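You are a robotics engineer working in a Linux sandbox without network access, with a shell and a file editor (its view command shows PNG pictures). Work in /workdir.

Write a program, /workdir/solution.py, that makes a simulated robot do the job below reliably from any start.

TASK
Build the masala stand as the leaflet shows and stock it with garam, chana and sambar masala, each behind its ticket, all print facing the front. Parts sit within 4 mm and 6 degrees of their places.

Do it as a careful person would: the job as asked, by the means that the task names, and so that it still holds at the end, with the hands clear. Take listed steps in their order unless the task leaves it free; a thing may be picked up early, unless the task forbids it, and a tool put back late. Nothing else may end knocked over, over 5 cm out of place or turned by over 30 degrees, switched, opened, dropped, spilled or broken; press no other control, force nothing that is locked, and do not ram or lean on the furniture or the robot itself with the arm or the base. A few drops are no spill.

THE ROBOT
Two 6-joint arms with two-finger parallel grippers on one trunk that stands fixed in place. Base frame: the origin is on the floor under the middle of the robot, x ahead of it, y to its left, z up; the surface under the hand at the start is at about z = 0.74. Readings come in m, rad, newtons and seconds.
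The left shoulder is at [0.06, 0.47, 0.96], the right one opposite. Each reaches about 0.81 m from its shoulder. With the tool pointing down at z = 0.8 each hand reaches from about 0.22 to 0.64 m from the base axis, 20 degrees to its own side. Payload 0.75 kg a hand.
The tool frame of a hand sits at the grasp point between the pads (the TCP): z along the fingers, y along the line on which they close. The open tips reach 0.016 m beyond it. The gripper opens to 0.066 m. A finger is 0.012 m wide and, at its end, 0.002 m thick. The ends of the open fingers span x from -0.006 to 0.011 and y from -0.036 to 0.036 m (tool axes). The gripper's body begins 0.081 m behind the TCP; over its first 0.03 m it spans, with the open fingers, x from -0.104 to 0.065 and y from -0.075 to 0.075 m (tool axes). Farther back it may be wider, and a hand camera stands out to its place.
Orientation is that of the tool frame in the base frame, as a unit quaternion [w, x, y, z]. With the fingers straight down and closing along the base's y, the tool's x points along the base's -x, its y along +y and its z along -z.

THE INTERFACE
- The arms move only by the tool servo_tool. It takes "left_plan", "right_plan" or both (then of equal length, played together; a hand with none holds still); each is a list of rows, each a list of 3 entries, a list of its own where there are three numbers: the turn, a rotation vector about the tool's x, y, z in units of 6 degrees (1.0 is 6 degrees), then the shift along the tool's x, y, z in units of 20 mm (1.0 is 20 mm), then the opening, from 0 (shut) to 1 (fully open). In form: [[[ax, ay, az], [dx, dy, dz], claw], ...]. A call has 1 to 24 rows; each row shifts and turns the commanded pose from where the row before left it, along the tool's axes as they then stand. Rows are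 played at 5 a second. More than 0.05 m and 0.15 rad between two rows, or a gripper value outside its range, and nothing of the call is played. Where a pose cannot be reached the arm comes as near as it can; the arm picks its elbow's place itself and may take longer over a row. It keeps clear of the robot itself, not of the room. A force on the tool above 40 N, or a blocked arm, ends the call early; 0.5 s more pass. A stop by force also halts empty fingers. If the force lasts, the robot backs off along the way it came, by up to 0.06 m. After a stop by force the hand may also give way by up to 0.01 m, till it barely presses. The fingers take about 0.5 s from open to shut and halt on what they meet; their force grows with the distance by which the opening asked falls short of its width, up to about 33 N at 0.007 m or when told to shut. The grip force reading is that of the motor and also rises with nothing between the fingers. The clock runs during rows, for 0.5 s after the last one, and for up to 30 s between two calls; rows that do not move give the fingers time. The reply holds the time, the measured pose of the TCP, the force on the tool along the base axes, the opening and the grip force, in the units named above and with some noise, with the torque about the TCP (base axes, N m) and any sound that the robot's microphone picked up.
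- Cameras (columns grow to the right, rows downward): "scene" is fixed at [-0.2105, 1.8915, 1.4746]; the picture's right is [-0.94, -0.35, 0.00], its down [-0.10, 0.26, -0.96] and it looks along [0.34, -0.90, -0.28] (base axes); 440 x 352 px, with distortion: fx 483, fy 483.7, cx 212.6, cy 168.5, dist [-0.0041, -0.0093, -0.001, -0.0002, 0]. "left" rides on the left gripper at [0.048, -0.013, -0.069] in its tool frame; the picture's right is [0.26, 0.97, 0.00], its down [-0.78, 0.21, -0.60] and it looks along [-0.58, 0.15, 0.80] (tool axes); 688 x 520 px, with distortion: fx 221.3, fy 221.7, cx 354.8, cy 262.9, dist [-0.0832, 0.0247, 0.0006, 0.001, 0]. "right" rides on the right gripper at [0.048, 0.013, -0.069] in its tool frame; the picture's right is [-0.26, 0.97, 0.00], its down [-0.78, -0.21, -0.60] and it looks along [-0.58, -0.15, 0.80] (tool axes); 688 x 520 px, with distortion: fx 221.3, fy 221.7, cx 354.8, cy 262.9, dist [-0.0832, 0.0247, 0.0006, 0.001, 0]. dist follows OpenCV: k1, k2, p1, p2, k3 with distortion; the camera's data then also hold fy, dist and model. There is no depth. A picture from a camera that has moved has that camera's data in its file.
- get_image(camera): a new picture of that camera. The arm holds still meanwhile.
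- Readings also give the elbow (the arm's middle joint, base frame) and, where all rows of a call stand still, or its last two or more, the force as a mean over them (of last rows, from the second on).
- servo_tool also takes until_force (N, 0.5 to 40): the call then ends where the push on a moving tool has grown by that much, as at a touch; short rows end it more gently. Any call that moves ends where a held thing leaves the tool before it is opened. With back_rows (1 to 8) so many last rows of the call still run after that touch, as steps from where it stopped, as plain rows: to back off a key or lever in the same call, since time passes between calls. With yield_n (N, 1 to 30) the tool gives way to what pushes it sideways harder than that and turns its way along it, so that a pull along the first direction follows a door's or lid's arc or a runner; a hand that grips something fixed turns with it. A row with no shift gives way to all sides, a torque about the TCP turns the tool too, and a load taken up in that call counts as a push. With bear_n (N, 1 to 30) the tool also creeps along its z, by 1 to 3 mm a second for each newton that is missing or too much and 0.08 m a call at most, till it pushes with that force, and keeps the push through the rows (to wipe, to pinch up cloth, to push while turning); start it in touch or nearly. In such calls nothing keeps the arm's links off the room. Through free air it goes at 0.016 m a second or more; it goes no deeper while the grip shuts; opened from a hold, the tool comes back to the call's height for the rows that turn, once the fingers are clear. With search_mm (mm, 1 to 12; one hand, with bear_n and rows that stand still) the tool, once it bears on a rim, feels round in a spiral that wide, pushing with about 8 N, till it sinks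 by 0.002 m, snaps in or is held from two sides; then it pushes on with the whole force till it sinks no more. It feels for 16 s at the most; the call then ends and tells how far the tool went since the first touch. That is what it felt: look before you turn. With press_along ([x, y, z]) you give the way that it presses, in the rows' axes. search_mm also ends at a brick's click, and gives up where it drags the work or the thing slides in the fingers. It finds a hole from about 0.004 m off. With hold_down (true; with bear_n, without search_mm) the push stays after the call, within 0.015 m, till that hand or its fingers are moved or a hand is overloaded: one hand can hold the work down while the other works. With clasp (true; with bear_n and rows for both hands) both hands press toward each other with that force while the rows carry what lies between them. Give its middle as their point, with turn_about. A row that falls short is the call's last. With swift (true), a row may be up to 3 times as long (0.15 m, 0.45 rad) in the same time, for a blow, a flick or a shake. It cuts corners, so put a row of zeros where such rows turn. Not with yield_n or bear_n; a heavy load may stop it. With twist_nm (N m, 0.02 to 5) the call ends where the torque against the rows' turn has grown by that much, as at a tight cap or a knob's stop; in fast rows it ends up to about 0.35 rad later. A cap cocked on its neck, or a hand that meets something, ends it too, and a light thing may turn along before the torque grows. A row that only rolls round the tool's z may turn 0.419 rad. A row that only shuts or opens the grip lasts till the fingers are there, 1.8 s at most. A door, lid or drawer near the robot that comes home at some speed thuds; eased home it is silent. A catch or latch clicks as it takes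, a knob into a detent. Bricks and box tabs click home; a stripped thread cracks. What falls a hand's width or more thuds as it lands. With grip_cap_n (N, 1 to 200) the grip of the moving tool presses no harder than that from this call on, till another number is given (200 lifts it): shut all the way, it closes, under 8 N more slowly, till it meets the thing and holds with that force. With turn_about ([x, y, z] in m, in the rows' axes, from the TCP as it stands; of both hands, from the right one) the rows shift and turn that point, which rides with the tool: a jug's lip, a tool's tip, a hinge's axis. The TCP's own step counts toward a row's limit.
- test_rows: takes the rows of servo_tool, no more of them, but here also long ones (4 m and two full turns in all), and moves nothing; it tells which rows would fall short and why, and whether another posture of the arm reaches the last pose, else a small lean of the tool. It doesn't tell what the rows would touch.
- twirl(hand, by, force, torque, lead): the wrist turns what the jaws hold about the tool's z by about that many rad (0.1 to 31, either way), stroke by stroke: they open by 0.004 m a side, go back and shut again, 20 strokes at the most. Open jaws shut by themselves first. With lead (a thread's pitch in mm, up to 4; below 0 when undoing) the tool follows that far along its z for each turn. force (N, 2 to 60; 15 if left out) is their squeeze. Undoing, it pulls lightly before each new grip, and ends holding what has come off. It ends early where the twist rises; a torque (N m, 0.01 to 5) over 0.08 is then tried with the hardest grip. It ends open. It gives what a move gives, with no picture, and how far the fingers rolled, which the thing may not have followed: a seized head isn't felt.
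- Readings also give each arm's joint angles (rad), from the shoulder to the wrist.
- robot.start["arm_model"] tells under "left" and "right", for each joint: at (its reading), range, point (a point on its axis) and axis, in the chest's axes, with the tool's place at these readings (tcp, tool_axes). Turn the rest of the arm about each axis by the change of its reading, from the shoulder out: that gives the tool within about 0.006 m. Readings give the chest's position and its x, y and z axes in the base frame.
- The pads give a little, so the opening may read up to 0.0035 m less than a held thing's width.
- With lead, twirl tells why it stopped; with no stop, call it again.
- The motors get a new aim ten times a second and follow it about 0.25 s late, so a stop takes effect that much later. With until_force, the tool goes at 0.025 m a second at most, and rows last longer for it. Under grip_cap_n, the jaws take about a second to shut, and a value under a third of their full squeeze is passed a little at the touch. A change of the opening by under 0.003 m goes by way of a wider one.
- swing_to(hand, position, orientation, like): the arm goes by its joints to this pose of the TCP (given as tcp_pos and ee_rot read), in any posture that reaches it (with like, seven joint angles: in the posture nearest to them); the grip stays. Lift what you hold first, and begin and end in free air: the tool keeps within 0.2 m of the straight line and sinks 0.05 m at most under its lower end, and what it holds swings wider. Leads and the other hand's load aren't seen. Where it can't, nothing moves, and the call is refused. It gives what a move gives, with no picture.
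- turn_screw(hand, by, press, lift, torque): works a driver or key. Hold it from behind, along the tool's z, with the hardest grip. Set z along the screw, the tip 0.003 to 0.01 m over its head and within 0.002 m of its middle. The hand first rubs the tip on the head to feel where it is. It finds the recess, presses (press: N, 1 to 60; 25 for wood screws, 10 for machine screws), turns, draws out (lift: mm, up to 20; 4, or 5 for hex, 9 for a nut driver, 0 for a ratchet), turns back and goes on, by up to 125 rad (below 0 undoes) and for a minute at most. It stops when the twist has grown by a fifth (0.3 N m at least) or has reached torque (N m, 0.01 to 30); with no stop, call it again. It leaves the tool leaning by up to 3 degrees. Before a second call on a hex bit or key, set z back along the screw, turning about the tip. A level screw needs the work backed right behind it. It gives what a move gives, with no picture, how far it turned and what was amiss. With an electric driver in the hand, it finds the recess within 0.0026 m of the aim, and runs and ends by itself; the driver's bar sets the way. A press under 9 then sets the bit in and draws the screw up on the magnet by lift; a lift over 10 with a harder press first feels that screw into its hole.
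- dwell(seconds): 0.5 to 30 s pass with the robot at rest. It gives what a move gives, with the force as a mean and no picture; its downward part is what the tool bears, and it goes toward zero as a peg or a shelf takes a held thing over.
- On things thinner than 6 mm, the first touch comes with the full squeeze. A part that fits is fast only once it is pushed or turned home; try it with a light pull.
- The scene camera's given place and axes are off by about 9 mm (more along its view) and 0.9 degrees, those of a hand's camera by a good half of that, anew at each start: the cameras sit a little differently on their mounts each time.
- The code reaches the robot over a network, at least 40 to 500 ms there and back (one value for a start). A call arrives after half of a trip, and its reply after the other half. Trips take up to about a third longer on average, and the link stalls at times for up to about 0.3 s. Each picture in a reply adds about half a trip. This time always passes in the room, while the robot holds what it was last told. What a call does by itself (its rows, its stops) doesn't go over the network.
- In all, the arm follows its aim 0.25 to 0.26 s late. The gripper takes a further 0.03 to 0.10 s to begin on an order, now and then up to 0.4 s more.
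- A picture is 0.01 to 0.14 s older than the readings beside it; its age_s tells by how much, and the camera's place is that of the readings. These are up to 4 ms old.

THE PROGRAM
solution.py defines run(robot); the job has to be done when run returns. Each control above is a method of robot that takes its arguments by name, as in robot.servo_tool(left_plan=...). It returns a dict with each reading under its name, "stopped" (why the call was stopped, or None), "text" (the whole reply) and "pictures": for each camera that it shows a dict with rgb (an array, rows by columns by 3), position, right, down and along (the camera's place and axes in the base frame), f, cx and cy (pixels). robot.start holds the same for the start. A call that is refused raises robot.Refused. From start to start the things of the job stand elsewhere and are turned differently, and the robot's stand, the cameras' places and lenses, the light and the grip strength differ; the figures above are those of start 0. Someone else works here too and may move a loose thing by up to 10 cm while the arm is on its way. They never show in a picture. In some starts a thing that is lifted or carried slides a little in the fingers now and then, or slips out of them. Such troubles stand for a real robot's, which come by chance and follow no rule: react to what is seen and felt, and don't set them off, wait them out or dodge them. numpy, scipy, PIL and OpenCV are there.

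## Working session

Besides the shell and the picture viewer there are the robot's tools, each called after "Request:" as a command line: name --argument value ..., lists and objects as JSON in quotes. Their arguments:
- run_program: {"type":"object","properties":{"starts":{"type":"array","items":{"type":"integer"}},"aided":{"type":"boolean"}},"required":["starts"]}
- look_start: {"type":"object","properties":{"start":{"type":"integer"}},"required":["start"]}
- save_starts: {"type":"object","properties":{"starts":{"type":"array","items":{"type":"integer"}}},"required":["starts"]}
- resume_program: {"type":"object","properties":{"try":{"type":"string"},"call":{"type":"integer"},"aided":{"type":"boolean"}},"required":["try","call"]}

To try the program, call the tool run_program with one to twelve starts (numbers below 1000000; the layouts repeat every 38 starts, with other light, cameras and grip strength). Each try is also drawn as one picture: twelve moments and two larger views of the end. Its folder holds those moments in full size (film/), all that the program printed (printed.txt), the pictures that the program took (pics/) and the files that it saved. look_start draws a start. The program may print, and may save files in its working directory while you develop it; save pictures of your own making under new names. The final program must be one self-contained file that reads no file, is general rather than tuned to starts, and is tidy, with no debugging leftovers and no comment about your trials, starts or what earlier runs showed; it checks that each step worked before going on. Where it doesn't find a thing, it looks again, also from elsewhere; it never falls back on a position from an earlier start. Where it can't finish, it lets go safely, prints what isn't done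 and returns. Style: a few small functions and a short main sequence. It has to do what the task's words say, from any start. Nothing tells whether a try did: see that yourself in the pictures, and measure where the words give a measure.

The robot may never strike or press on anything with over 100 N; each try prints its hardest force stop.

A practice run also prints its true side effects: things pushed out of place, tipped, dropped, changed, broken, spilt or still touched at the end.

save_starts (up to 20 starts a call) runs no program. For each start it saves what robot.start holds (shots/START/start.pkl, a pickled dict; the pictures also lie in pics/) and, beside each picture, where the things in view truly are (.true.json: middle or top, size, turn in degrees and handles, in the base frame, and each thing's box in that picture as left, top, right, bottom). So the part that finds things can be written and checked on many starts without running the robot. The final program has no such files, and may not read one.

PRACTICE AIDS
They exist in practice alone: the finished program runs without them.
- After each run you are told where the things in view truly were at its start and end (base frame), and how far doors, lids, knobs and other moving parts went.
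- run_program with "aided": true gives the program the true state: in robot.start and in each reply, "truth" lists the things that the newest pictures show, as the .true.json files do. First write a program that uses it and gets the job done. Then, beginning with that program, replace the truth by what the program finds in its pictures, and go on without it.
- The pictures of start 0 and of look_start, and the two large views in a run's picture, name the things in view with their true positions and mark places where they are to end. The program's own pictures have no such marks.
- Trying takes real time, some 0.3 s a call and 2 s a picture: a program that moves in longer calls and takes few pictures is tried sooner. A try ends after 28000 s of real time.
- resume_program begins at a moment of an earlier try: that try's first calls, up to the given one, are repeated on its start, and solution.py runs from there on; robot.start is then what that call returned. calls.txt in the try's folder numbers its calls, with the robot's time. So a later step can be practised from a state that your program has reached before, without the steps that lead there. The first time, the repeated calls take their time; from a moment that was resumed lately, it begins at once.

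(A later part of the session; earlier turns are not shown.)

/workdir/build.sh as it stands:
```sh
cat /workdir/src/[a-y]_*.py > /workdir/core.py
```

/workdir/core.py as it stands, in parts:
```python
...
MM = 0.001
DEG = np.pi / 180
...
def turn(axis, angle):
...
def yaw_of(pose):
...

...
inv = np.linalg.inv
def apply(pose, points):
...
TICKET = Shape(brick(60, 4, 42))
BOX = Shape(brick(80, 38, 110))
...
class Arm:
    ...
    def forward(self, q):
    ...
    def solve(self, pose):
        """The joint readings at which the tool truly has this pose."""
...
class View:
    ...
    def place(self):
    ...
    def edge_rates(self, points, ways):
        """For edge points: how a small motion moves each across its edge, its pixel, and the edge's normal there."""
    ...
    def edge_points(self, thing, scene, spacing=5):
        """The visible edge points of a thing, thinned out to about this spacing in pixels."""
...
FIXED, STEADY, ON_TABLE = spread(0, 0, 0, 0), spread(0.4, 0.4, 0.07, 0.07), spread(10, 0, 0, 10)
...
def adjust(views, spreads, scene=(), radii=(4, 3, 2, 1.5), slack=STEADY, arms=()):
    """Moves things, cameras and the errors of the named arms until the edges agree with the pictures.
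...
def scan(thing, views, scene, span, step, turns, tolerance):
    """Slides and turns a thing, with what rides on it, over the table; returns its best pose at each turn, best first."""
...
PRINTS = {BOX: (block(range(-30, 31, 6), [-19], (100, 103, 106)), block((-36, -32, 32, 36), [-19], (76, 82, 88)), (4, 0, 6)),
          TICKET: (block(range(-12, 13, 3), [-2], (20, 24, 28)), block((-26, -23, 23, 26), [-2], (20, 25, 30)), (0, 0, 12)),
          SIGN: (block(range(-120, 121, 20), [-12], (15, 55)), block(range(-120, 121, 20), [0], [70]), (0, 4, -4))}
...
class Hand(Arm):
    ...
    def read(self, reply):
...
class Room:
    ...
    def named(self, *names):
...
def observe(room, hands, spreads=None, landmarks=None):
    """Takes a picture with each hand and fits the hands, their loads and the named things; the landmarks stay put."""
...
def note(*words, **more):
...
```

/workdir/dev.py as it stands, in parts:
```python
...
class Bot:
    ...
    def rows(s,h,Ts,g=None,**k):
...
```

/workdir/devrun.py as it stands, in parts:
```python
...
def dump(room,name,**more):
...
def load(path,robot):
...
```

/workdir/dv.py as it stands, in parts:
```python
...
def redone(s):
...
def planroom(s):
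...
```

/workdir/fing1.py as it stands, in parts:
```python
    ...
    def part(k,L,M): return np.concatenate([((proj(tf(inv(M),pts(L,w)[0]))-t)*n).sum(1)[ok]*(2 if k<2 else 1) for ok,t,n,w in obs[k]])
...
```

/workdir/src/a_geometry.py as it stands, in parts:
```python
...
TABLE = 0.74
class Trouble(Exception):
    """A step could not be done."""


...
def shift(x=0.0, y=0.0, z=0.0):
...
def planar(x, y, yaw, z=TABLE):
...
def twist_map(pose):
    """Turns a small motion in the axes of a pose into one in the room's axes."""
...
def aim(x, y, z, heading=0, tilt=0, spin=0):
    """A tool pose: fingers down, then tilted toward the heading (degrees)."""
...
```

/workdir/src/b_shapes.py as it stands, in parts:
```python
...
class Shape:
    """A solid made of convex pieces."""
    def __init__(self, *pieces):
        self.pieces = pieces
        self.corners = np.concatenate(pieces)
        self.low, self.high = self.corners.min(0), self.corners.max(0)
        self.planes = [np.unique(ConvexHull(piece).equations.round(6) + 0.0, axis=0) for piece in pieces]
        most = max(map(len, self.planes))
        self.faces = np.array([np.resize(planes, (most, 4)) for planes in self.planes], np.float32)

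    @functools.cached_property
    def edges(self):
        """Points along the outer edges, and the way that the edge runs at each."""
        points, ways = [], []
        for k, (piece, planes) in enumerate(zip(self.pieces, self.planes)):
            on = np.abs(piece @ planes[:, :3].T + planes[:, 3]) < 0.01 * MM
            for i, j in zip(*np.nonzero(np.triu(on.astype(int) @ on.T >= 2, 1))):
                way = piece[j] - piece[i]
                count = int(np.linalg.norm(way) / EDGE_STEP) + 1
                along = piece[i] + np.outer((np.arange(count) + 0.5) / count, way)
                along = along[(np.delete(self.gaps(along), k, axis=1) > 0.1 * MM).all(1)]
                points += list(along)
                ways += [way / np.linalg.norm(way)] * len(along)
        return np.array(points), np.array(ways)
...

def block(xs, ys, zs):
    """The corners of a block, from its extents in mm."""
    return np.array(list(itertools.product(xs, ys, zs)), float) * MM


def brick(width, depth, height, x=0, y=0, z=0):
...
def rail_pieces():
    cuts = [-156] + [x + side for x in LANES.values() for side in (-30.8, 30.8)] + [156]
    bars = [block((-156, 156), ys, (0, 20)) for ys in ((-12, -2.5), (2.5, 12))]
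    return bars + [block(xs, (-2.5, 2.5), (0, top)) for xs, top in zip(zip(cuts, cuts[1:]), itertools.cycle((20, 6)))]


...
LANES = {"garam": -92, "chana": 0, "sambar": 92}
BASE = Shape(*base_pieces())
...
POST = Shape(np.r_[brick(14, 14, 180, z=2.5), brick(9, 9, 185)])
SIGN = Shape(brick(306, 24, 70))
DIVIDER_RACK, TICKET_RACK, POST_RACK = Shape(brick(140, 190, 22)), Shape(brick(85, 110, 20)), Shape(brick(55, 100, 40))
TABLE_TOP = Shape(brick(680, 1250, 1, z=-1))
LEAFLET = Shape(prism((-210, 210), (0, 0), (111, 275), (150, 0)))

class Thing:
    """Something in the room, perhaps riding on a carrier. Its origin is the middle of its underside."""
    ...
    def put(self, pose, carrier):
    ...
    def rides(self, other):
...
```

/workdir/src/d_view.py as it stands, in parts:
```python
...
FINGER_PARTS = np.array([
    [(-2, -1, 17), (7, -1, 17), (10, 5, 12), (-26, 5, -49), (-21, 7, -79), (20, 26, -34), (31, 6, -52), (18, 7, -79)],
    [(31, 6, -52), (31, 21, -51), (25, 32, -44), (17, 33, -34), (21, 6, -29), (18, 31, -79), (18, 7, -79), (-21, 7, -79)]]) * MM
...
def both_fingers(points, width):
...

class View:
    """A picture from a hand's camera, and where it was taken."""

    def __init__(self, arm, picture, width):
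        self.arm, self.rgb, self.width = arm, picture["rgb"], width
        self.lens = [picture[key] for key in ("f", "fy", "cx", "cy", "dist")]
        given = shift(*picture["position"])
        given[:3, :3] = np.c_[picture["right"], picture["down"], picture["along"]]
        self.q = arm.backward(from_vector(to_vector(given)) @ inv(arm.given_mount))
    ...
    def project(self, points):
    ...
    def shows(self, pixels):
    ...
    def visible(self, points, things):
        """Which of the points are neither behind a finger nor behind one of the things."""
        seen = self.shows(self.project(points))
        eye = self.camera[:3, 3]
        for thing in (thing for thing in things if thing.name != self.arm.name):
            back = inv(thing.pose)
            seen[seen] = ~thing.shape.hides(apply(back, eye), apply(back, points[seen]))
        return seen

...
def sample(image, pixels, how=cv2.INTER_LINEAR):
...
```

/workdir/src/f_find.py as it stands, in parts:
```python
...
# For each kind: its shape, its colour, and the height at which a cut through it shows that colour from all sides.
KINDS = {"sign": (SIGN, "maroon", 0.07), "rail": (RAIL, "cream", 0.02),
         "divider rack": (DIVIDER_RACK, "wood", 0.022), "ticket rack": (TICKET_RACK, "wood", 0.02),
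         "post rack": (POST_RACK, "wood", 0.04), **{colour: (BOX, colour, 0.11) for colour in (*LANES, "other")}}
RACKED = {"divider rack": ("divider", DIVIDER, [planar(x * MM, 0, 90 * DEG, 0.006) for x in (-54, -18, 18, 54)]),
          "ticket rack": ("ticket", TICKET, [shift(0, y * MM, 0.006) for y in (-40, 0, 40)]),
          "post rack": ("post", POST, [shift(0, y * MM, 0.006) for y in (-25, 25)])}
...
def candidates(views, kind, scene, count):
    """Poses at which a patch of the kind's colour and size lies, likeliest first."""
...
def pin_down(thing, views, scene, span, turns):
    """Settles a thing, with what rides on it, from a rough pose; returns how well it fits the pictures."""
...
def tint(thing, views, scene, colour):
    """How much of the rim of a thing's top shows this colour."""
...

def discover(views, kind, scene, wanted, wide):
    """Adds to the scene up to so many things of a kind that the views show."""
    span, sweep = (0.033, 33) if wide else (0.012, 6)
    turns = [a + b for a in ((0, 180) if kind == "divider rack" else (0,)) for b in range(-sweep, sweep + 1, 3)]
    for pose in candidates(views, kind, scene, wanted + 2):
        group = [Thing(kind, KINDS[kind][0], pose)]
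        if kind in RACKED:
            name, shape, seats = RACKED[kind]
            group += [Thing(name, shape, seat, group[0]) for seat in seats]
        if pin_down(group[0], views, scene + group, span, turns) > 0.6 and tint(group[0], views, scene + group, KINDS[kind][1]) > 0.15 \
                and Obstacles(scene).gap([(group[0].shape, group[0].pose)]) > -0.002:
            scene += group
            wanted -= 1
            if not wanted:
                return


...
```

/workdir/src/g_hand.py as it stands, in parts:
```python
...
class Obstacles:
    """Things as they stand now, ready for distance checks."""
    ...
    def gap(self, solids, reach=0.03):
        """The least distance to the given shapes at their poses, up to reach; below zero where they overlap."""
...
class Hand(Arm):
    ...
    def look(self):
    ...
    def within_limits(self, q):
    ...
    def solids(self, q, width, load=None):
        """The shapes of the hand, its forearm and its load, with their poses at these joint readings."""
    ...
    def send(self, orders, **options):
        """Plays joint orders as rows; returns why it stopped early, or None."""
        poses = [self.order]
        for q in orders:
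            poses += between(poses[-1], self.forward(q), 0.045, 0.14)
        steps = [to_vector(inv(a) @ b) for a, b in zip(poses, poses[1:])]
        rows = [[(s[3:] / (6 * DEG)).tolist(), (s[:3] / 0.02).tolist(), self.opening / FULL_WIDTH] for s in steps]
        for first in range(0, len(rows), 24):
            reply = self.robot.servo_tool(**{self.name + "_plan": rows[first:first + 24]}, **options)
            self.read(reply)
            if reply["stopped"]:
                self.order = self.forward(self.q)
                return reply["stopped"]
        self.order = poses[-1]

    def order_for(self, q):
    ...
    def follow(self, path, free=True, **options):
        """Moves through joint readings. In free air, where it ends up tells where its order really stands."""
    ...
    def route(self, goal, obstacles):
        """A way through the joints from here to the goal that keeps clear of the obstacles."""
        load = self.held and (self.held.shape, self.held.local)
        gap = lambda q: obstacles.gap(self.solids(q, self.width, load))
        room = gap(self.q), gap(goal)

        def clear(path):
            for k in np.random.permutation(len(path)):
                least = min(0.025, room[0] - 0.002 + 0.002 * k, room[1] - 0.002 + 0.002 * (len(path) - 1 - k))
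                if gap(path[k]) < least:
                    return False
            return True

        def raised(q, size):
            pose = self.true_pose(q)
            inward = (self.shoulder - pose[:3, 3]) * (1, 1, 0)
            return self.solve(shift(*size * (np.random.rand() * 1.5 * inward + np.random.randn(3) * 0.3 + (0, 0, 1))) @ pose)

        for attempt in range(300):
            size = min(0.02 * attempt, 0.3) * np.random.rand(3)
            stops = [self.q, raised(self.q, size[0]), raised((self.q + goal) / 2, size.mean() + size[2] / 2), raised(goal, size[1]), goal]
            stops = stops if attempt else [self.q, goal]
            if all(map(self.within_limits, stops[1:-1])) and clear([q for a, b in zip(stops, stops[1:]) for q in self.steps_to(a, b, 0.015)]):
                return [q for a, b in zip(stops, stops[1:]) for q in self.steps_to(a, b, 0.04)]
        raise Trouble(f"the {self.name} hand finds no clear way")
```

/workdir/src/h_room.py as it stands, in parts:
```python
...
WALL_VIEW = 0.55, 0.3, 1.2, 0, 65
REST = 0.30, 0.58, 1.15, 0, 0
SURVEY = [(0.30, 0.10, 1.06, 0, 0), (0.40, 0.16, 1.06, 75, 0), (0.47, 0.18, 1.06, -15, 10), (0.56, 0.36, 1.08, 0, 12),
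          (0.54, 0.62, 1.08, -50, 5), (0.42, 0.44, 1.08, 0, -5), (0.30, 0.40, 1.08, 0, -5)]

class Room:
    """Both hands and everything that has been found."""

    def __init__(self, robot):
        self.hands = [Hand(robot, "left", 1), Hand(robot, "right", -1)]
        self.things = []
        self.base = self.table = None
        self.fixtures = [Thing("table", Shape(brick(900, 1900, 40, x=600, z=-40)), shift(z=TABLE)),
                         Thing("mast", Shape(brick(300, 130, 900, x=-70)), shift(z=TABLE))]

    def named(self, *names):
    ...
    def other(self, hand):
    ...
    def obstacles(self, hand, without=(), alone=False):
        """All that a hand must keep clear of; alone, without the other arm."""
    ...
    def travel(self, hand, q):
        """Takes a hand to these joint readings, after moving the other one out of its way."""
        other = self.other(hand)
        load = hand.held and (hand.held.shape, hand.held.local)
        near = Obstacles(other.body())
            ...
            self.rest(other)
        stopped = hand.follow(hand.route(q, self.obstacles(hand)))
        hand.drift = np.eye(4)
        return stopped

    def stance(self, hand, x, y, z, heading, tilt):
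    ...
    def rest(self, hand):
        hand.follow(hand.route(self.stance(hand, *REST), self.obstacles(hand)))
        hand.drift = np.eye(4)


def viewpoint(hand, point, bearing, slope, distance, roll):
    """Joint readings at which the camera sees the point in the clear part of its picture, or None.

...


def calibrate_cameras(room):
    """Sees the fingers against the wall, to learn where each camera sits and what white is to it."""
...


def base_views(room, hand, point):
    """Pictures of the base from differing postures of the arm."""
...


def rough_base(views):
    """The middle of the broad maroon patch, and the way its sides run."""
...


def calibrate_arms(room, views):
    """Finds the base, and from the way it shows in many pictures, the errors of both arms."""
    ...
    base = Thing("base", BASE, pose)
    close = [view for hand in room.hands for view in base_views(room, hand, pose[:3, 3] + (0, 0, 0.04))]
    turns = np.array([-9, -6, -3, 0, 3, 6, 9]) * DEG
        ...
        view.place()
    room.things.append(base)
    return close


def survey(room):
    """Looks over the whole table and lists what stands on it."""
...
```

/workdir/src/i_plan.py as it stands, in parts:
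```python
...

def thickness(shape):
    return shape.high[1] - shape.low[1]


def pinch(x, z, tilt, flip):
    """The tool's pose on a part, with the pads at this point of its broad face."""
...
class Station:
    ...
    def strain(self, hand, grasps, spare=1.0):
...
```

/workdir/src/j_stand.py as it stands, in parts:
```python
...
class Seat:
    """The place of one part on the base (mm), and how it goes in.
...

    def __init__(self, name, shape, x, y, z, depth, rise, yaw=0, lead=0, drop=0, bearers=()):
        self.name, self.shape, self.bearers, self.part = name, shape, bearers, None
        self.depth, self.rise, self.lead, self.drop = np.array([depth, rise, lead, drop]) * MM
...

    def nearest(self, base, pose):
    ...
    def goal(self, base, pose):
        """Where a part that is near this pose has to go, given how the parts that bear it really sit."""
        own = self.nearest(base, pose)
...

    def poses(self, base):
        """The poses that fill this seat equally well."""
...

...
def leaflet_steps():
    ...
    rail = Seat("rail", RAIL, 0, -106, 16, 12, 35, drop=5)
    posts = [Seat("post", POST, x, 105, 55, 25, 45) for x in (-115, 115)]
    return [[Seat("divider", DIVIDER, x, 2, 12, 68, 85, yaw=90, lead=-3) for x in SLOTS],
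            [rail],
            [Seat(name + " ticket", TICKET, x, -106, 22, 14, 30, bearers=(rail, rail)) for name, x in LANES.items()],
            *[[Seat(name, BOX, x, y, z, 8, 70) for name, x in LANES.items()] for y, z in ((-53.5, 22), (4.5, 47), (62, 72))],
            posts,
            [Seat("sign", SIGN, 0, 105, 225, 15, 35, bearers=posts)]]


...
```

```bash
cd /workdir; python - <<'E'
import re
def sub(f,a,b,n=1):
    s=open(f).read();assert s.count(a)>=1,(f,a);open(f,'w').write(s.replace(a,b) if n==0 else s.replace(a,b,n))
sub('src/b_shapes.py','itertools.cycle((20, 6))','itertools.cycle((20, 8))')
sub('src/d_view.py','''class View:''','''@functools.cache
def finger_shape(width_mm):
    return Shape(*both_fingers(FINGER_PARTS, width_mm * MM).reshape(4, -1, 3))


class View:''')
sub('src/d_view.py','''        seen = self.shows(self.project(points))
        eye = self.camera[:3, 3]
        for thing in (thing for thing in things if thing.name != self.arm.name):
''','''        pixels, eye = self.project(points), self.camera[:3, 3]
        seen = ((pixels > 4) & (pixels < np.subtract(self.free.shape[::-1], (5, 80)))).all(1)
        fingers = Thing("fingers", finger_shape(round(self.width / MM)), self.camera @ inv(self.arm.mount))
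        for thing in [fingers] + [thing for thing in things if thing.name != self.arm.name]:
''')
sub('src/j_stand.py','''Seat("post", POST, x, 105, 55, 25, 45)''','''Seat("post", POST, x, 105, 30, 50, 68)''')
sub('src/j_stand.py','''TICKET, x, -106, 22, 14, 30, bearers=(rail, rail))''','''TICKET, x, -106, 24, 12, 30, bearer=rail)''')
sub('src/j_stand.py','''[Seat("sign", SIGN, 0, 105, 225, 15, 35, bearers=posts)]''','''[Seat("sign", SIGN, 0, 105, 195, 20, 38)]''')
sub('src/j_stand.py','''drop=0, bearers=()):
        self.name, self.shape, self.bearers, self.part = name, shape, bearers, None''','''drop=0, bearer=None):
        self.name, self.shape, self.bearer, self.part = name, shape, bearer, None''')
s=open('src/j_stand.py').read()
a=s.index('        """Where a part that is near');b=s.index('    def poses(')
s=s[:a]+'''        """Where a part that is near this pose has to go, given how the part that bears it really sits."""
        if not self.bearer:
            return self.nearest(base, pose)
        return self.bearer.part.pose @ inv(self.bearer.nearest(base, self.bearer.part.pose)) @ self.nearest(base, pose)

'''+s[b:]
open('src/j_stand.py','w').write(s)
E
sh build.sh; cat > t26.py <<'E'
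from dv import *
import sys,gc
out={}
for s in range(38):
    d=redone(s);room,views=d['room'],d['views'];rows=[]
    for t in room.named('sign','ticket',*LANES):
        tr=min(d['truth'],key=lambda u:np.linalg.norm(u['centre'][:2]-t.pose[:2,3]))
        if np.linalg.norm(tr['centre'][:2]-t.pose[:2,3])>.025: continue
        assert np.cos(tr['yaw']*DEG-yaw_of(t.pose))>0
        marked,plain,change=PRINTS[t.shape]
        for view,side in itertools.product(views,(1,-1)):
            pose=t.pose@turn(2,(1-side)*np.pi/2);ray=view.camera[:3,3]-apply(pose,marked.mean(0));cos=-ray@pose[:3,1]/np.linalg.norm(ray)
            if cos<.05: continue
            g=[p[view.visible(p,room.things)] for p in (apply(pose,marked),apply(pose,plain))]
            if min(map(len,g))>3: rows.append((t.name,tr['name'],side,cos,np.linalg.norm(ray),[sample(view.rgb,view.project(p))/view.arm.white for p in g],id(t)))
    out[s]=rows
    rack=room.named('ticket rack')[0]
    print(s,[(min(d['truth'],key=lambda u:np.linalg.norm(u['centre'][:2]-t.pose[:2,3]))['name'][:5],int(t.local[1,3]*1e3),int(t.local[0,0])) for t in room.named('ticket')],{(r[0],r[1]) for r in rows if r[0] in LANES and r[0] not in r[1]},flush=True)
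    del d,room,views;gc.collect()
pickle.dump(out,open('rooms/faces.pkl','wb'))
E
OMP_NUM_THREADS=1 python t26.py
```

```text
0 [('price', -40, -1), ('price', 0, -1), ('price', 39, -1)] set()
1 [('price', -40, -1), ('price', 0, -1), ('price', 39, -1)] set()
2 [('price', -40, -1), ('price', 0, -1), ('price', 39, -1)] set()
3 [('price', -40, -1), ('price', 0, -1), ('price', 39, -1)] set()
4 [('price', -39, -1), ('price', 0, -1), ('price', 39, -1)] set()
5 [('price', -40, -1), ('price', 0, -1), ('price', 40, -1)] set()
6 [('price', -40, -1), ('price', 0, -1), ('price', 39, -1)] set()
7 [('price', -40, -1), ('price', 0, -1), ('price', 39, -1)] set()
8 [('price', -40, -1), ('price', 0, -1), ('price', 39, -1)] set()
9 [('price', -40, -1), ('price', 0, -1), ('price', 39, -1)] set()
10 [('price', -40, -1), ('price', 0, -1), ('price', 39, -1)] set()
11 [('price', -40, -1), ('price', 0, -1), ('price', 39, -1)] set()
12 [('price', -40, -1), ('price', 0, -1), ('price', 39, -1)] set()
13 [('price', -39, -1), ('price', 0, -1), ('price', 39, -1)] set()
14 [('price', -40, -1), ('price', 0, -1), ('price', 39, -1)] set()
15 [('price', -39, -1), ('price', 0, -1), ('price', 39, -1)] set()
16 [('price', -40, -1), ('price', 0, -1), ('price', 40, -1)] set()
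17 [('price', -40, -1), ('price', 0, -1), ('price', 40, -1)] set()
18 [('price', -40, -1), ('price', 0, -1), ('price', 39, -1)] set()
19 [('price', -40, -1), ('price', 0, -1), ('price', 39, -1)] set()
20 [('price', -39, -1), ('price', 0, -1), ('price', 39, -1)] set()
21 [('price', -39, -1), ('price', 0, -1), ('price', 39, -1)] set()
22 [('price', -40, -1), ('price', 0, -1), ('price', 39, -1)] set()
23 [('price', -40, -1), ('price', 0, -1), ('price', 40, -1)] set()
24 [('price', -40, -1), ('price', 0, -1), ('price', 40, -1)] set()
25 [('price', -40, -1), ('price', 0, -1), ('price', 39, -1)] set()
26 [('price', -40, -1), ('price', 0, -1), ('price', 40, -1)] set()
27 [('price', -40, -1), ('price', 0, -1), ('price', 39, -1)] set()
28 [('price', -40, -1), ('price', 0, -1), ('price', 40, -1)] set()
29 [('price', -40, -1), ('price', 0, -1), ('price', 39, -1)] set()
30 [('price', -39, -1), ('price', 0, -1), ('price', 39, -1)] set()
31 [('price', -40, -1), ('price', 0, -1), ('price', 39, -1)] set()
32 [('price', -40, -1), ('price', 0, -1), ('price', 39, -1)] set()
33 [('price', -40, -1), ('price', 0, -1), ('price', 39, -1)] set()
34 [('price', -40, -1), ('price', 0, -1), ('price', 39, -1)] set()
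35 [('price', -40, -1), ('price', 0, -1), ('price', 39, -1)] set()
36 [('price', -40, -1), ('price', 0, -1), ('price', 40, -1)] set()
37 [('price', -39, -1), ('price', 0, -1), ('price', 39, -1)] set()
```

```bash
cd /workdir; cat > t27.py <<'E'
from dv import *
F=pickle.load(open('rooms/faces.pkl','rb'))
R=[r for s in F for r in F[s]]
print({r[1] for r in R})
def hsv(c): 
    h=cv2.cvtColor(np.float32(c)[None],cv2.COLOR_RGB2HSV)[0];h[:,0]=(h[:,0]+60)%360-60;return h
def meas(r):
    sh={'sign':SIGN,'ticket':TICKET}.get(r[0],BOX);c=[g.mean(0) for g in r[5]]
    return (c[0]/c[0].max()-c[1]/c[1].max())@PRINTS[sh][2]
for kind in ('sign','ticket','garam','chana','sambar'):
  for lo,hi in ((.05,.15),(.15,.25),(.25,.4),(.4,.6),(.6,1)):
    s=f'{kind} cos{lo}: '
    for side in (1,-1):
        v=np.array([meas(r) for r in R if r[0]==kind and r[2]==side and lo<=r[3]<hi and r[4]<.6])
        if len(v): s+=f' n{len(v)} {np.percentile(v,[0,5,50,95,100])}'
    print(s)
# ticket hues
for n in sorted({r[1] for r in R if r[0]=='ticket'}):
    H=[]
    for s in F:
        c=[r[5][1] for r in F[s] if r[1]==n]
        H.append(hsv(np.median(np.concatenate(c),0)[None])[0] if c else [np.nan]*3)
    print(n,np.round(np.array(H)[:,0]))
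E
python t27.py
```

```text
{'price ticket', 'organic sambar masala box', 'organic chana masala box', 'organic garam masala box', 'header sign'}
sign cos0.05:  n44 [1.6 1.7 2.  2.3 2.3] n69 [-0.1  0.1  0.2  0.3  0.5]
sign cos0.15:  n68 [1.8 2.  2.2 2.3 2.3] n50 [0.1 0.1 0.2 0.3 0.6]
sign cos0.25:  n49 [2.1 2.2 2.3 2.5 2.5] n42 [-0.   0.1  0.3  0.4  0.6]
sign cos0.4:  n5 [2.4 2.4 2.5 2.5 2.5] n6 [0.  0.  0.2 0.3 0.4]
sign cos0.6: 
ticket cos0.05:  n128 [-0.3  0.7  1.6  2.6  2.9] n120 [-2.3 -1.3 -0.5  0.7  1.3]
ticket cos0.15:  n118 [1.6 1.8 2.7 3.5 4. ] n118 [-2.6 -1.3 -0.5  0.3  1.4]
ticket cos0.25:  n118 [1.9 2.4 3.1 4.  4.6] n96 [-3.4 -1.4 -0.5  0.1  3.3]
ticket cos0.4:  n35 [3.1 3.1 3.7 4.3 5. ] n30 [-1.5 -1.4 -0.6 -0.2 -0.1]
ticket cos0.6:  n3 [-1.  -0.9 -0.5 -0.1 -0. ]
garam cos0.05:  n55 [-0.8 -0.2  0.8  1.8  2.2] n45 [-1.8 -1.5 -0.9  0.2  1.5]
garam cos0.15:  n44 [-1.2  0.5  1.5  2.7  2.8] n41 [-1.3 -1.  -0.7  0.7  1.3]
garam cos0.25:  n62 [1.  1.3 2.3 3.2 3.6] n39 [-1.1 -0.9 -0.3  0.2  0.4]
garam cos0.4:  n50 [1.5 2.3 3.  3.5 3.6] n33 [-1.2 -0.9 -0.1  0.4  0.8]
garam cos0.6:  n29 [0.8 2.5 3.1 3.6 3.6] n37 [-0.9 -0.4  0.   0.4  0.4]
chana cos0.05:  n44 [-1.  -0.4  0.5  2.4  2.6] n29 [-2.1 -1.6 -0.8  0.   0.1]
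chana cos0.15:  n29 [-0.3  0.5  1.8  2.9  3.2] n34 [-1.4 -1.2 -0.7 -0.2  0.2]
chana cos0.25:  n36 [1.2 1.3 2.7 3.7 4.1] n40 [-1.4 -1.  -0.5  0.1  0.9]
chana cos0.4:  n49 [0.8 1.8 3.2 4.1 4.5] n38 [-0.9 -0.7 -0.1  0.8  0.9]
chana cos0.6:  n40 [2.7 3.1 3.8 4.4 4.5] n42 [-0.8 -0.4 -0.1  0.4  0.5]
sambar cos0.05:  n32 [-1.  -0.2  0.7  2.   2.4] n15 [-1.8 -1.7 -1.4 -0.8 -0.6]
sambar cos0.15:  n24 [0.8 0.9 2.1 3.  3.4] n14 [-1.2 -1.2 -0.7 -0.2 -0.1]
sambar cos0.25:  n48 [1.2 2.1 3.1 3.8 4.1] n26 [-1.6 -1.1 -0.5  0.1  0.2]
sambar cos0.4:  n29 [2.5 3.1 3.8 4.3 4.3] n28 [-1.4 -1.  -0.2  0.3  0.6]
sambar cos0.6:  n33 [2.4 3.4 4.  4.3 4.4] n15 [-0.5 -0.4  0.   0.3  0.4]
price ticket [30. 29. 34. 31. 28. 38. 32. 28. 41. 28. 29. 35. 26. 32. 39. 31. 25. 42. 27. 32. 34. 34. 33. 34. 43. 38. 31. 31. 36. 30. 29. 38. 31. 26. 37. 29. 30. 39.]
```

```bash
cd /workdir; cat >> t27.py <<'E'
print()
for kind in ('sign','ticket','garam','chana','sambar'):
    tot=[]
    for s in F:
        for i in {r[6] for r in F[s] if r[0]==kind}:
            tot.append(sum(r[2]*r[3]/r[4]*np.clip(meas(r)-1,-1,1) for r in F[s] if r[6]==i and r[3]>.15))
    print(kind,np.sort(tot)[:30].round(1))
for s in F:
    out=[]
    for i in dict.fromkeys(r[6] for r in F[s] if r[0]=='ticket'):
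        c=[r[5][1] for r in F[s] if r[6]==i];h=hsv(np.median(np.concatenate(c),0)[None])[0];out.append(f'{h[0]:.0f}/{h[1]:.1f}')
    print(s,*out,end=' | ')
E
python t27.py | tail -7
```

```text
sign [1.6 2.  2.3 2.4 2.5 2.5 2.6 2.9 3.1 3.2 3.2 3.2 3.3 3.3 3.4 3.5 3.7 3.7 3.8 3.8 3.8 4.  4.  4.1 4.1 4.1 4.2 4.3 4.4 4.5]
ticket [0.7 1.2 1.3 1.5 1.6 1.7 1.7 1.7 1.7 1.7 1.8 1.8 1.9 2.  2.  2.  2.  2.  2.1 2.1 2.1 2.2 2.2 2.2 2.3 2.3 2.3 2.3 2.3 2.4]
garam [0.4 0.7 0.8 1.  1.1 1.1 1.2 1.3 1.4 1.4 1.5 1.5 1.5 1.6 1.6 1.7 1.8 1.9 2.  2.1 2.3 2.4 2.4 2.4 2.5 2.7 2.8 2.9 3.  3. ]
chana [0.3 0.6 1.2 1.4 1.4 1.8 1.9 1.9 1.9 1.9 1.9 1.9 2.  2.1 2.1 2.2 2.2 2.3 2.3 2.5 2.5 2.5 2.5 2.5 2.6 2.7 2.8 3.2 3.2 3.2]
sambar [0.6 1.1 1.4 1.5 1.5 1.6 1.7 1.8 1.8 1.9 2.  2.1 2.1 2.1 2.3 2.3 2.5 2.6 2.9 2.9 3.4 3.6 3.7 3.8 4.  4.2 4.6 4.9 5.2 5.5]
0 34/0.8 16/0.7 51/0.5 | 1 33/0.8 15/0.6 65/0.4 | 2 35/0.8 13/0.7 97/0.4 | 3 31/0.8 18/0.7 59/0.5 | 4 36/0.8 13/0.6 55/0.3 | 5 33/0.7 13/0.7 94/0.5 | 6 32/0.8 16/0.7 75/0.5 | 7 33/0.8 18/0.6 54/0.4 | 8 35/0.8 15/0.7 102/0.4 | 9 32/0.8 15/0.7 64/0.4 | 10 32/0.8 19/0.7 60/0.5 | 11 35/0.8 16/0.7 94/0.4 | 12 36/0.8 14/0.7 93/0.4 | 13 34/0.8 17/0.6 60/0.5 | 14 36/0.8 13/0.7 97/0.5 | 15 34/0.7 17/0.7 47/0.5 | 16 33/0.8 17/0.6 60/0.5 | 17 37/0.8 16/0.7 82/0.4 | 18 32/0.8 19/0.7 58/0.6 | 19 35/0.8 17/0.7 74/0.5 | 20 32/0.7 19/0.6 76/0.4 | 21 35/0.8 14/0.7 89/0.4 | 22 35/0.7 16/0.6 77/0.4 | 23 34/0.8 13/0.7 101/0.4 | 24 34/0.8 14/0.7 111/0.4 | 25 34/0.8 13/0.6 111/0.4 | 26 35/0.8 15/0.7 110/0.5 | 27 34/0.8 17/0.6 65/0.4 | 28 36/0.8 13/0.7 81/0.4 | 29 33/0.8 15/0.6 72/0.4 | 30 33/0.8 15/0.6 69/0.5 | 31 35/0.8 14/0.7 111/0.4 | 32 35/0.8 17/0.7 53/0.5 | 33 34/0.8 18/0.7 59/0.5 | 34 35/0.8 15/0.7 100/0.4 | 35 32/0.8 13/0.7 60/0.6 | 36 32/0.8 17/0.6 74/0.4 | 37 34/0.8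 14/0.7 83/0.5 | 
```

```bash
cd /workdir; python - <<'E'
def sub(f,a,b):
    s=open(f).read();assert s.count(a)==1,(f,a,s.count(a));open(f,'w').write(s.replace(a,b))
def cut(f,a,b,new):
    s=open(f).read();i=s.index(a);j=s.index(b,i) if b else len(s);open(f,'w').write(s[:i]+new+s[j:])
sub('src/a_geometry.py','''    """A step could not be done."""
''','''    """A step could not be done, perhaps because a thing is not where it was thought to be."""

    def __init__(self, text, thing=None):
        super().__init__(text)
        self.thing = thing
''')
sub('src/b_shapes.py','''LEAFLET = ''','''DECK = Shape(brick(400, 1220, 70, x=-20, z=30), *[brick(200, 200, 140, x=60, y=y, z=100) for y in (-470, 470)])
LEAFLET = ''')
sub('src/f_find.py','''KINDS = {"sign"''','''KINDS = {"base": (BASE, "maroon", 0.05), "sign"''')
cut('src/f_find.py','def discover(',None,'''def confirm(thing, views, scene, wide):
    """Settles a thing near its rough pose, and tells whether the pictures and the other things bear it out."""
    span, sweep = (0.033, 33) if wide else (0.012, 6)
    turns = [a + b for a in ((0, 180) if thing.shape is DIVIDER_RACK else (0,)) for b in range(-sweep, sweep + 1, 3)]
    return pin_down(thing, views, scene, span, turns) > 0.6 and tint(thing, views, scene, KINDS[thing.name][1]) > 0.15 \\
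        and Obstacles([other for other in scene if not other.rides(thing)]).gap([(thing.shape, thing.pose)]) > -0.002


def discover(views, kind, scene, wanted, wide):
    """Adds to the scene up to so many things of a kind that the views show."""
    for pose in candidates(views, kind, scene, wanted + 2):
        group = [Thing(kind, KINDS[kind][0], pose)]
        if kind in RACKED:
            name, shape, seats = RACKED[kind]
            group += [Thing(name, shape, seat, group[0]) for seat in seats]
        if confirm(group[0], views, scene + group, wide):
            scene += group
            wanted -= 1
            if not wanted:
                return


def relocate(thing, views, scene):
    """Finds a thing that has been moved over the table, taking it to be turned as little as can be."""
    old = thing.pose
    found = sorted(candidates(views, thing.name, [other for other in scene if not other.rides(thing)], 4),
                   key=lambda pose: np.linalg.norm(pose[:2, 3] - old[:2, 3]))
    for wide, pose in itertools.product((False, True), [old] + found):
        thing.local = pose @ turn(2, np.pi * (pose[:3, 0] @ old[:3, 0] < 0))
        if np.linalg.norm(pose[:2, 3] - old[:2, 3]) < 0.2 and confirm(thing, views, scene, wide):
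            return True
    thing.local = old
    return False


def faces(thing, views, scene):
    """For each sight of a broad face: how plainly it shows (below zero for the back), and its colours where print would be and beside."""
    marked, plain, _ = PRINTS[thing.shape]
    for view, side in itertools.product(views, (1, -1)):
        pose = thing.pose @ turn(2, (1 - side) * np.pi / 2)
        ray = view.camera[:3, 3] - apply(pose, marked.mean(0))
        if -ray @ pose[:3, 1] > 0.15 * np.linalg.norm(ray):
            groups = [points[view.visible(points, scene)] for points in (apply(pose, marked), apply(pose, plain))]
            if min(map(len, groups)) > 3:
                colours = [sample(view.rgb, view.project(points)).mean(0) / view.arm.white for points in groups]
                yield -side * ray @ pose[:3, 1] / (ray @ ray), *[colour / colour.max() for colour in colours]


def facing(thing, views, scene):
    """Above zero as far as the views show print on the thing's front, below as far as on its back."""
    change = PRINTS[thing.shape][2]
    return sum(weight * np.clip((marked - plain) @ change - 1, -1, 1) for weight, marked, plain in faces(thing, views, scene))


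def greenness(thing, views, scene):
    red, green, _ = sum(abs(weight) * plain for weight, _, plain in faces(thing, views, scene))
    return green / red


def find_table(views, scene):
    corners = np.concatenate([apply(thing.pose, thing.shape.corners) for thing in scene])
    table = Thing("table", TABLE_TOP, planar(corners[:, 0].min() + 0.32, (corners[:, 1].min() + corners[:, 1].max()) / 2, 0))
    table.local = scan(table, views, scene, 0.12, 0.004, np.arange(-2, 3) * DEG, 5)[0]
    adjust(views, {table: ON_TABLE}, scene, (6, 4, 3, 2))
    return table


''')
sub('src/h_room.py','''                         Thing("mast",''','''                         Thing("deck", DECK, shift(z=TABLE)), Thing("mast",''')
sub('src/h_room.py','''        stopped = hand.follow(hand.route(q, self.obstacles(hand)))
        hand.drift = np.eye(4)
        return stopped
''','''        hand.go(q, self.obstacles(hand))
''')
sub('src/h_room.py','''        hand.follow(hand.route(self.stance(hand, *REST), self.obstacles(hand)))
        hand.drift = np.eye(4)
''','''        hand.go(self.stance(hand, *REST), self.obstacles(hand))
''')
sub('src/g_hand.py','''        raise Trouble(f"the {self.name} hand finds no clear way")
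''','''        raise Trouble(f"the {self.name} hand finds no clear way")

    def go(self, goal, obstacles):
        stopped = self.follow(self.route(goal, obstacles))
        self.drift = np.eye(4)
        if stopped:
            raise Trouble(f"the {self.name} hand was stopped: {stopped}")
''')
sub('src/g_hand.py','''            if reply["stopped"]:
                self.order = self.forward(self.q)
                return reply["stopped"]
        self.order = poses[-1]
''','''            self.order = self.forward(self.q) if reply["stopped"] else poses[min(first + 24, len(rows))]
            self.check_hold()
            if reply["stopped"]:
                return reply["stopped"]

    def check_hold(self):
        thing = self.held
        if thing and self.width < thickness(thing.shape) - 0.0028:
            self.held = None
            thing.put(thing.pose, None)
            raise Trouble(f"the {thing.name} slipped out of the fingers", thing)
''')
sub('src/i_plan.py','''def thickness(shape):
    return shape.high[1] - shape.low[1]


''','')
sub('src/b_shapes.py','''def block(xs''','''def thickness(shape):
    return shape.high[1] - shape.low[1]


def block(xs''')
cut('src/h_room.py','def viewpoint(','def calibrate_cameras','''def outlook(bearing, slope, distance, roll):
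    """A pose from which a camera sees the origin in the clear part of its picture.

    It looks along the bearing, so far from straight down and rolled about its line of sight."""
    return aim(0, 0, 0, bearing, slope, roll) @ shift(z=-distance) @ turn(1, 12 * DEG)


OUTLOOKS = np.array([outlook(*option) for option in itertools.product(
    range(0, 360, 15), (25, 40, 55, 70), (0.16, 0.21, 0.27, 0.34, 0.42), (-50, 0, 50))])


def clearness(view, thing, scene):
    """How well a view fixes the thing within the plane of its broad face, in pixels for each mm."""
    points, ways = view.edge_points(thing, scene)
    if len(points) < 10:
        return 0
    rows = view.edge_rates(points, ways)[0] @ twist_map(thing.pose @ shift(z=0.02))[:, [0, 2, 4]] / (1, 1, thing.shape.high[0] + 0.03)
    return np.sqrt(np.linalg.eigvalsh(rows.T @ rows)[0].clip(0)) * MM


def vantage(hand, thing, scene, around, merit):
    """Joint readings, clear of what is around, from which the hand's camera sees a broad face of the thing best."""
    places = shift(*apply(thing.pose, thing.shape.high * (0, 0, 0.5))) @ OUTLOOKS
    tools = places @ shift(*-hand.mount[:3, 3])
    rays = OUTLOOKS[:, :3, 3]
    promise = np.abs(rays @ thing.pose[:3, 1]) / (rays ** 2).sum(1) - 0.3 * hand.strain(tools, 0.6) + np.random.rand(len(rays))
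    stances = [hand.q, *hand.solve(tools[np.argsort(-promise)[:np.isfinite(promise).sum()]])]
    view, options = copy.copy(hand.view), [(0, hand.q)]
    view.drift, view.slack = np.eye(4), np.zeros(6)
    for view.q in itertools.islice((q for q in stances if around.gap(hand.solids(q, hand.width), 0.04) >= 0.04), 40):
        view.place()
        options.append((merit(view, thing, scene) - 0.1 * np.abs(view.q - hand.q).max(), view.q))
    return max(options, key=lambda option: option[0])


''')
cut('src/h_room.py','def base_views(','def rough_base','''def views_of(room, hand, point):
    """Pictures of a place from above, with the arm in differing postures."""
    views, heading = [], np.arctan2(*(point - hand.shoulder)[1::-1]) / DEG
    for bearing, steep, roll in ((0, 10, 0), (30, 20, 60), (-30, 20, -60), (0, 45, -30), (-15, 30, 80)):
        options = itertools.product(range(steep, 66, 5), np.arange(0.26, 0.62, 0.03))
        for slope, distance in sorted(options, key=lambda option: option[1] + option[0] * 0.004):
            tool = shift(*point) @ outlook(heading + bearing * hand.side, slope, distance, roll * hand.side) @ shift(*-hand.mount[:3, 3])
            if tool[2, 3] > 1.0 and hand.within_limits(hand.solve(tool)):
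                room.travel(hand, hand.solve(tool))
                views.append(hand.look())
                break
    return views


''')
sub('src/h_room.py','base_views(room, hand, pose','views_of(room, hand, pose')
sub('src/h_room.py','''    room.things.append(base)
''','''    room.base, room.things = base, [base]
''')
cut('src/h_room.py','def survey(',None,'''def overview(room, offset):
    views = []
    for hand in room.hands:
        for stance in SURVEY:
            room.travel(hand, room.stance(hand, *np.add(stance, offset)))
            views.append(hand.look())
    return views


def take_stock(room, views):
    """Lists the things that the views show; returns the kinds of which some are missing."""
    for wide, (kind, count) in itertools.product((False, True), STOCK.items()):
        if len(room.named(kind)) < count:
            discover(views, kind, room.things, count - len(room.named(kind)), wide)
    return [kind for kind, count in STOCK.items() if len(room.named(kind)) < count]


def read_print(room, thing, views):
    """Finds which face of a thing is its front, looking from nearer if need be."""
    for _ in range(3):
        if abs(facing(thing, views, room.things)) > 1.2:
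            break
        plainness = lambda view, *_: sum(abs(weight) for weight, *_ in faces(thing, [view], room.things))
        options = [(*vantage(hand, thing, room.things, room.obstacles(hand, alone=True), plainness), hand) for hand in room.hands]
        _, q, hand = max(options, key=lambda option: option[0])
        room.travel(hand, q)
        observe(room, [hand])
        views.append(hand.view)
    if facing(thing, views, room.things) < 0:
        thing.local = thing.local @ turn(2, np.pi)


def survey(room):
    """Looks over the whole table and lists what stands on it."""
    calibrate_cameras(room)
    above = overview(room, 0)
    views = above + calibrate_arms(room, above)
    if take_stock(room, views):
        views += overview(room, (-0.04, 0.07, 0.02, 20, 6))
    if missing := take_stock(room, views):
        raise Trouble("not found on the table: " + ", ".join(missing))
    adjust(views, {thing: FIXED if thing.carrier else ON_TABLE for thing in room.things}, radii=(3, 2, 1.5), arms=room.hands)
    room.table = find_table(above, room.things)
    room.things.append(Thing("leaflet", LEAFLET, room.table.pose @ shift(0.13, 0.395, 0)))
    for thing in room.named("sign", "ticket", *LANES):
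        read_print(room, thing, views)
    for ticket, name in zip(sorted(room.named("ticket"), key=lambda thing: greenness(thing, views, room.things)), LANES):
        ticket.name = name + " ticket"
    note("surveyed", views_all=views)


''')
sub('src/h_room.py','''

class Room:''','''STOCK = {"sign": 1, **dict.fromkeys(RACKED, 1), "rail": 1, "other": 2, **dict.fromkeys(LANES, 3)}


class Room:''')
E
sed -n 1,12p src/h_room.py; grep -n "REST\b" src/*.py | head; sh build.sh; python -c "
from dv import *
room=planroom(6)
for h in room.hands:
    o=Obstacles(room.fixtures)
    print([round(o.gap(h.solids(room.stance(h,*st),.066),.2),3) for st in SURVEY+[REST,WALL_VIEW]],[h.within_limits(room.stance(h,*np.add(st,(-0.04, 0.07, 0.02, 20, 6)))) for st in SURVEY])
"
```

```text
# ---------------------------------------------------------------- the room and looking at it

WALL_VIEW = 0.55, 0.3, 1.2, 0, 65
REST = 0.30, 0.58, 1.15, 0, 0
SURVEY = [(0.30, 0.10, 1.06, 0, 0), (0.40, 0.16, 1.06, 75, 0), (0.47, 0.18, 1.06, -15, 10), (0.56, 0.36, 1.08, 0, 12),
          (0.54, 0.62, 1.08, -50, 5), (0.42, 0.44, 1.08, 0, -5), (0.30, 0.40, 1.08, 0, -5)]
STOCK = {"sign": 1, **dict.fromkeys(RACKED, 1), "rail": 1, "other": 2, **dict.fromkeys(LANES, 3)}


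class Room:
    """Both hands and everything that has been found."""

src/d_view.py:63:        return sample(self.free, pixels, cv2.INTER_NEAREST) > 0
src/h_room.py:4:REST = 0.30, 0.58, 1.15, 0, 0
src/h_room.py:44:        hand.go(self.stance(hand, *REST), self.obstacles(hand))
[np.float64(0.119), np.float64(0.172), np.float64(0.172), np.float64(0.16), np.float64(0.148), np.float64(0.199), np.float64(0.122), np.float64(0.154), 0.2] [np.True_, np.True_, np.True_, np.True_, np.True_, np.True_, np.True_]
[np.float64(0.119), np.float64(0.172), np.float64(0.169), np.float64(0.157), np.float64(0.149), np.float64(0.199), np.float64(0.122), np.float64(0.154), 0.2] [np.True_, np.True_, np.True_, np.True_, np.True_, np.True_, np.True_]
```

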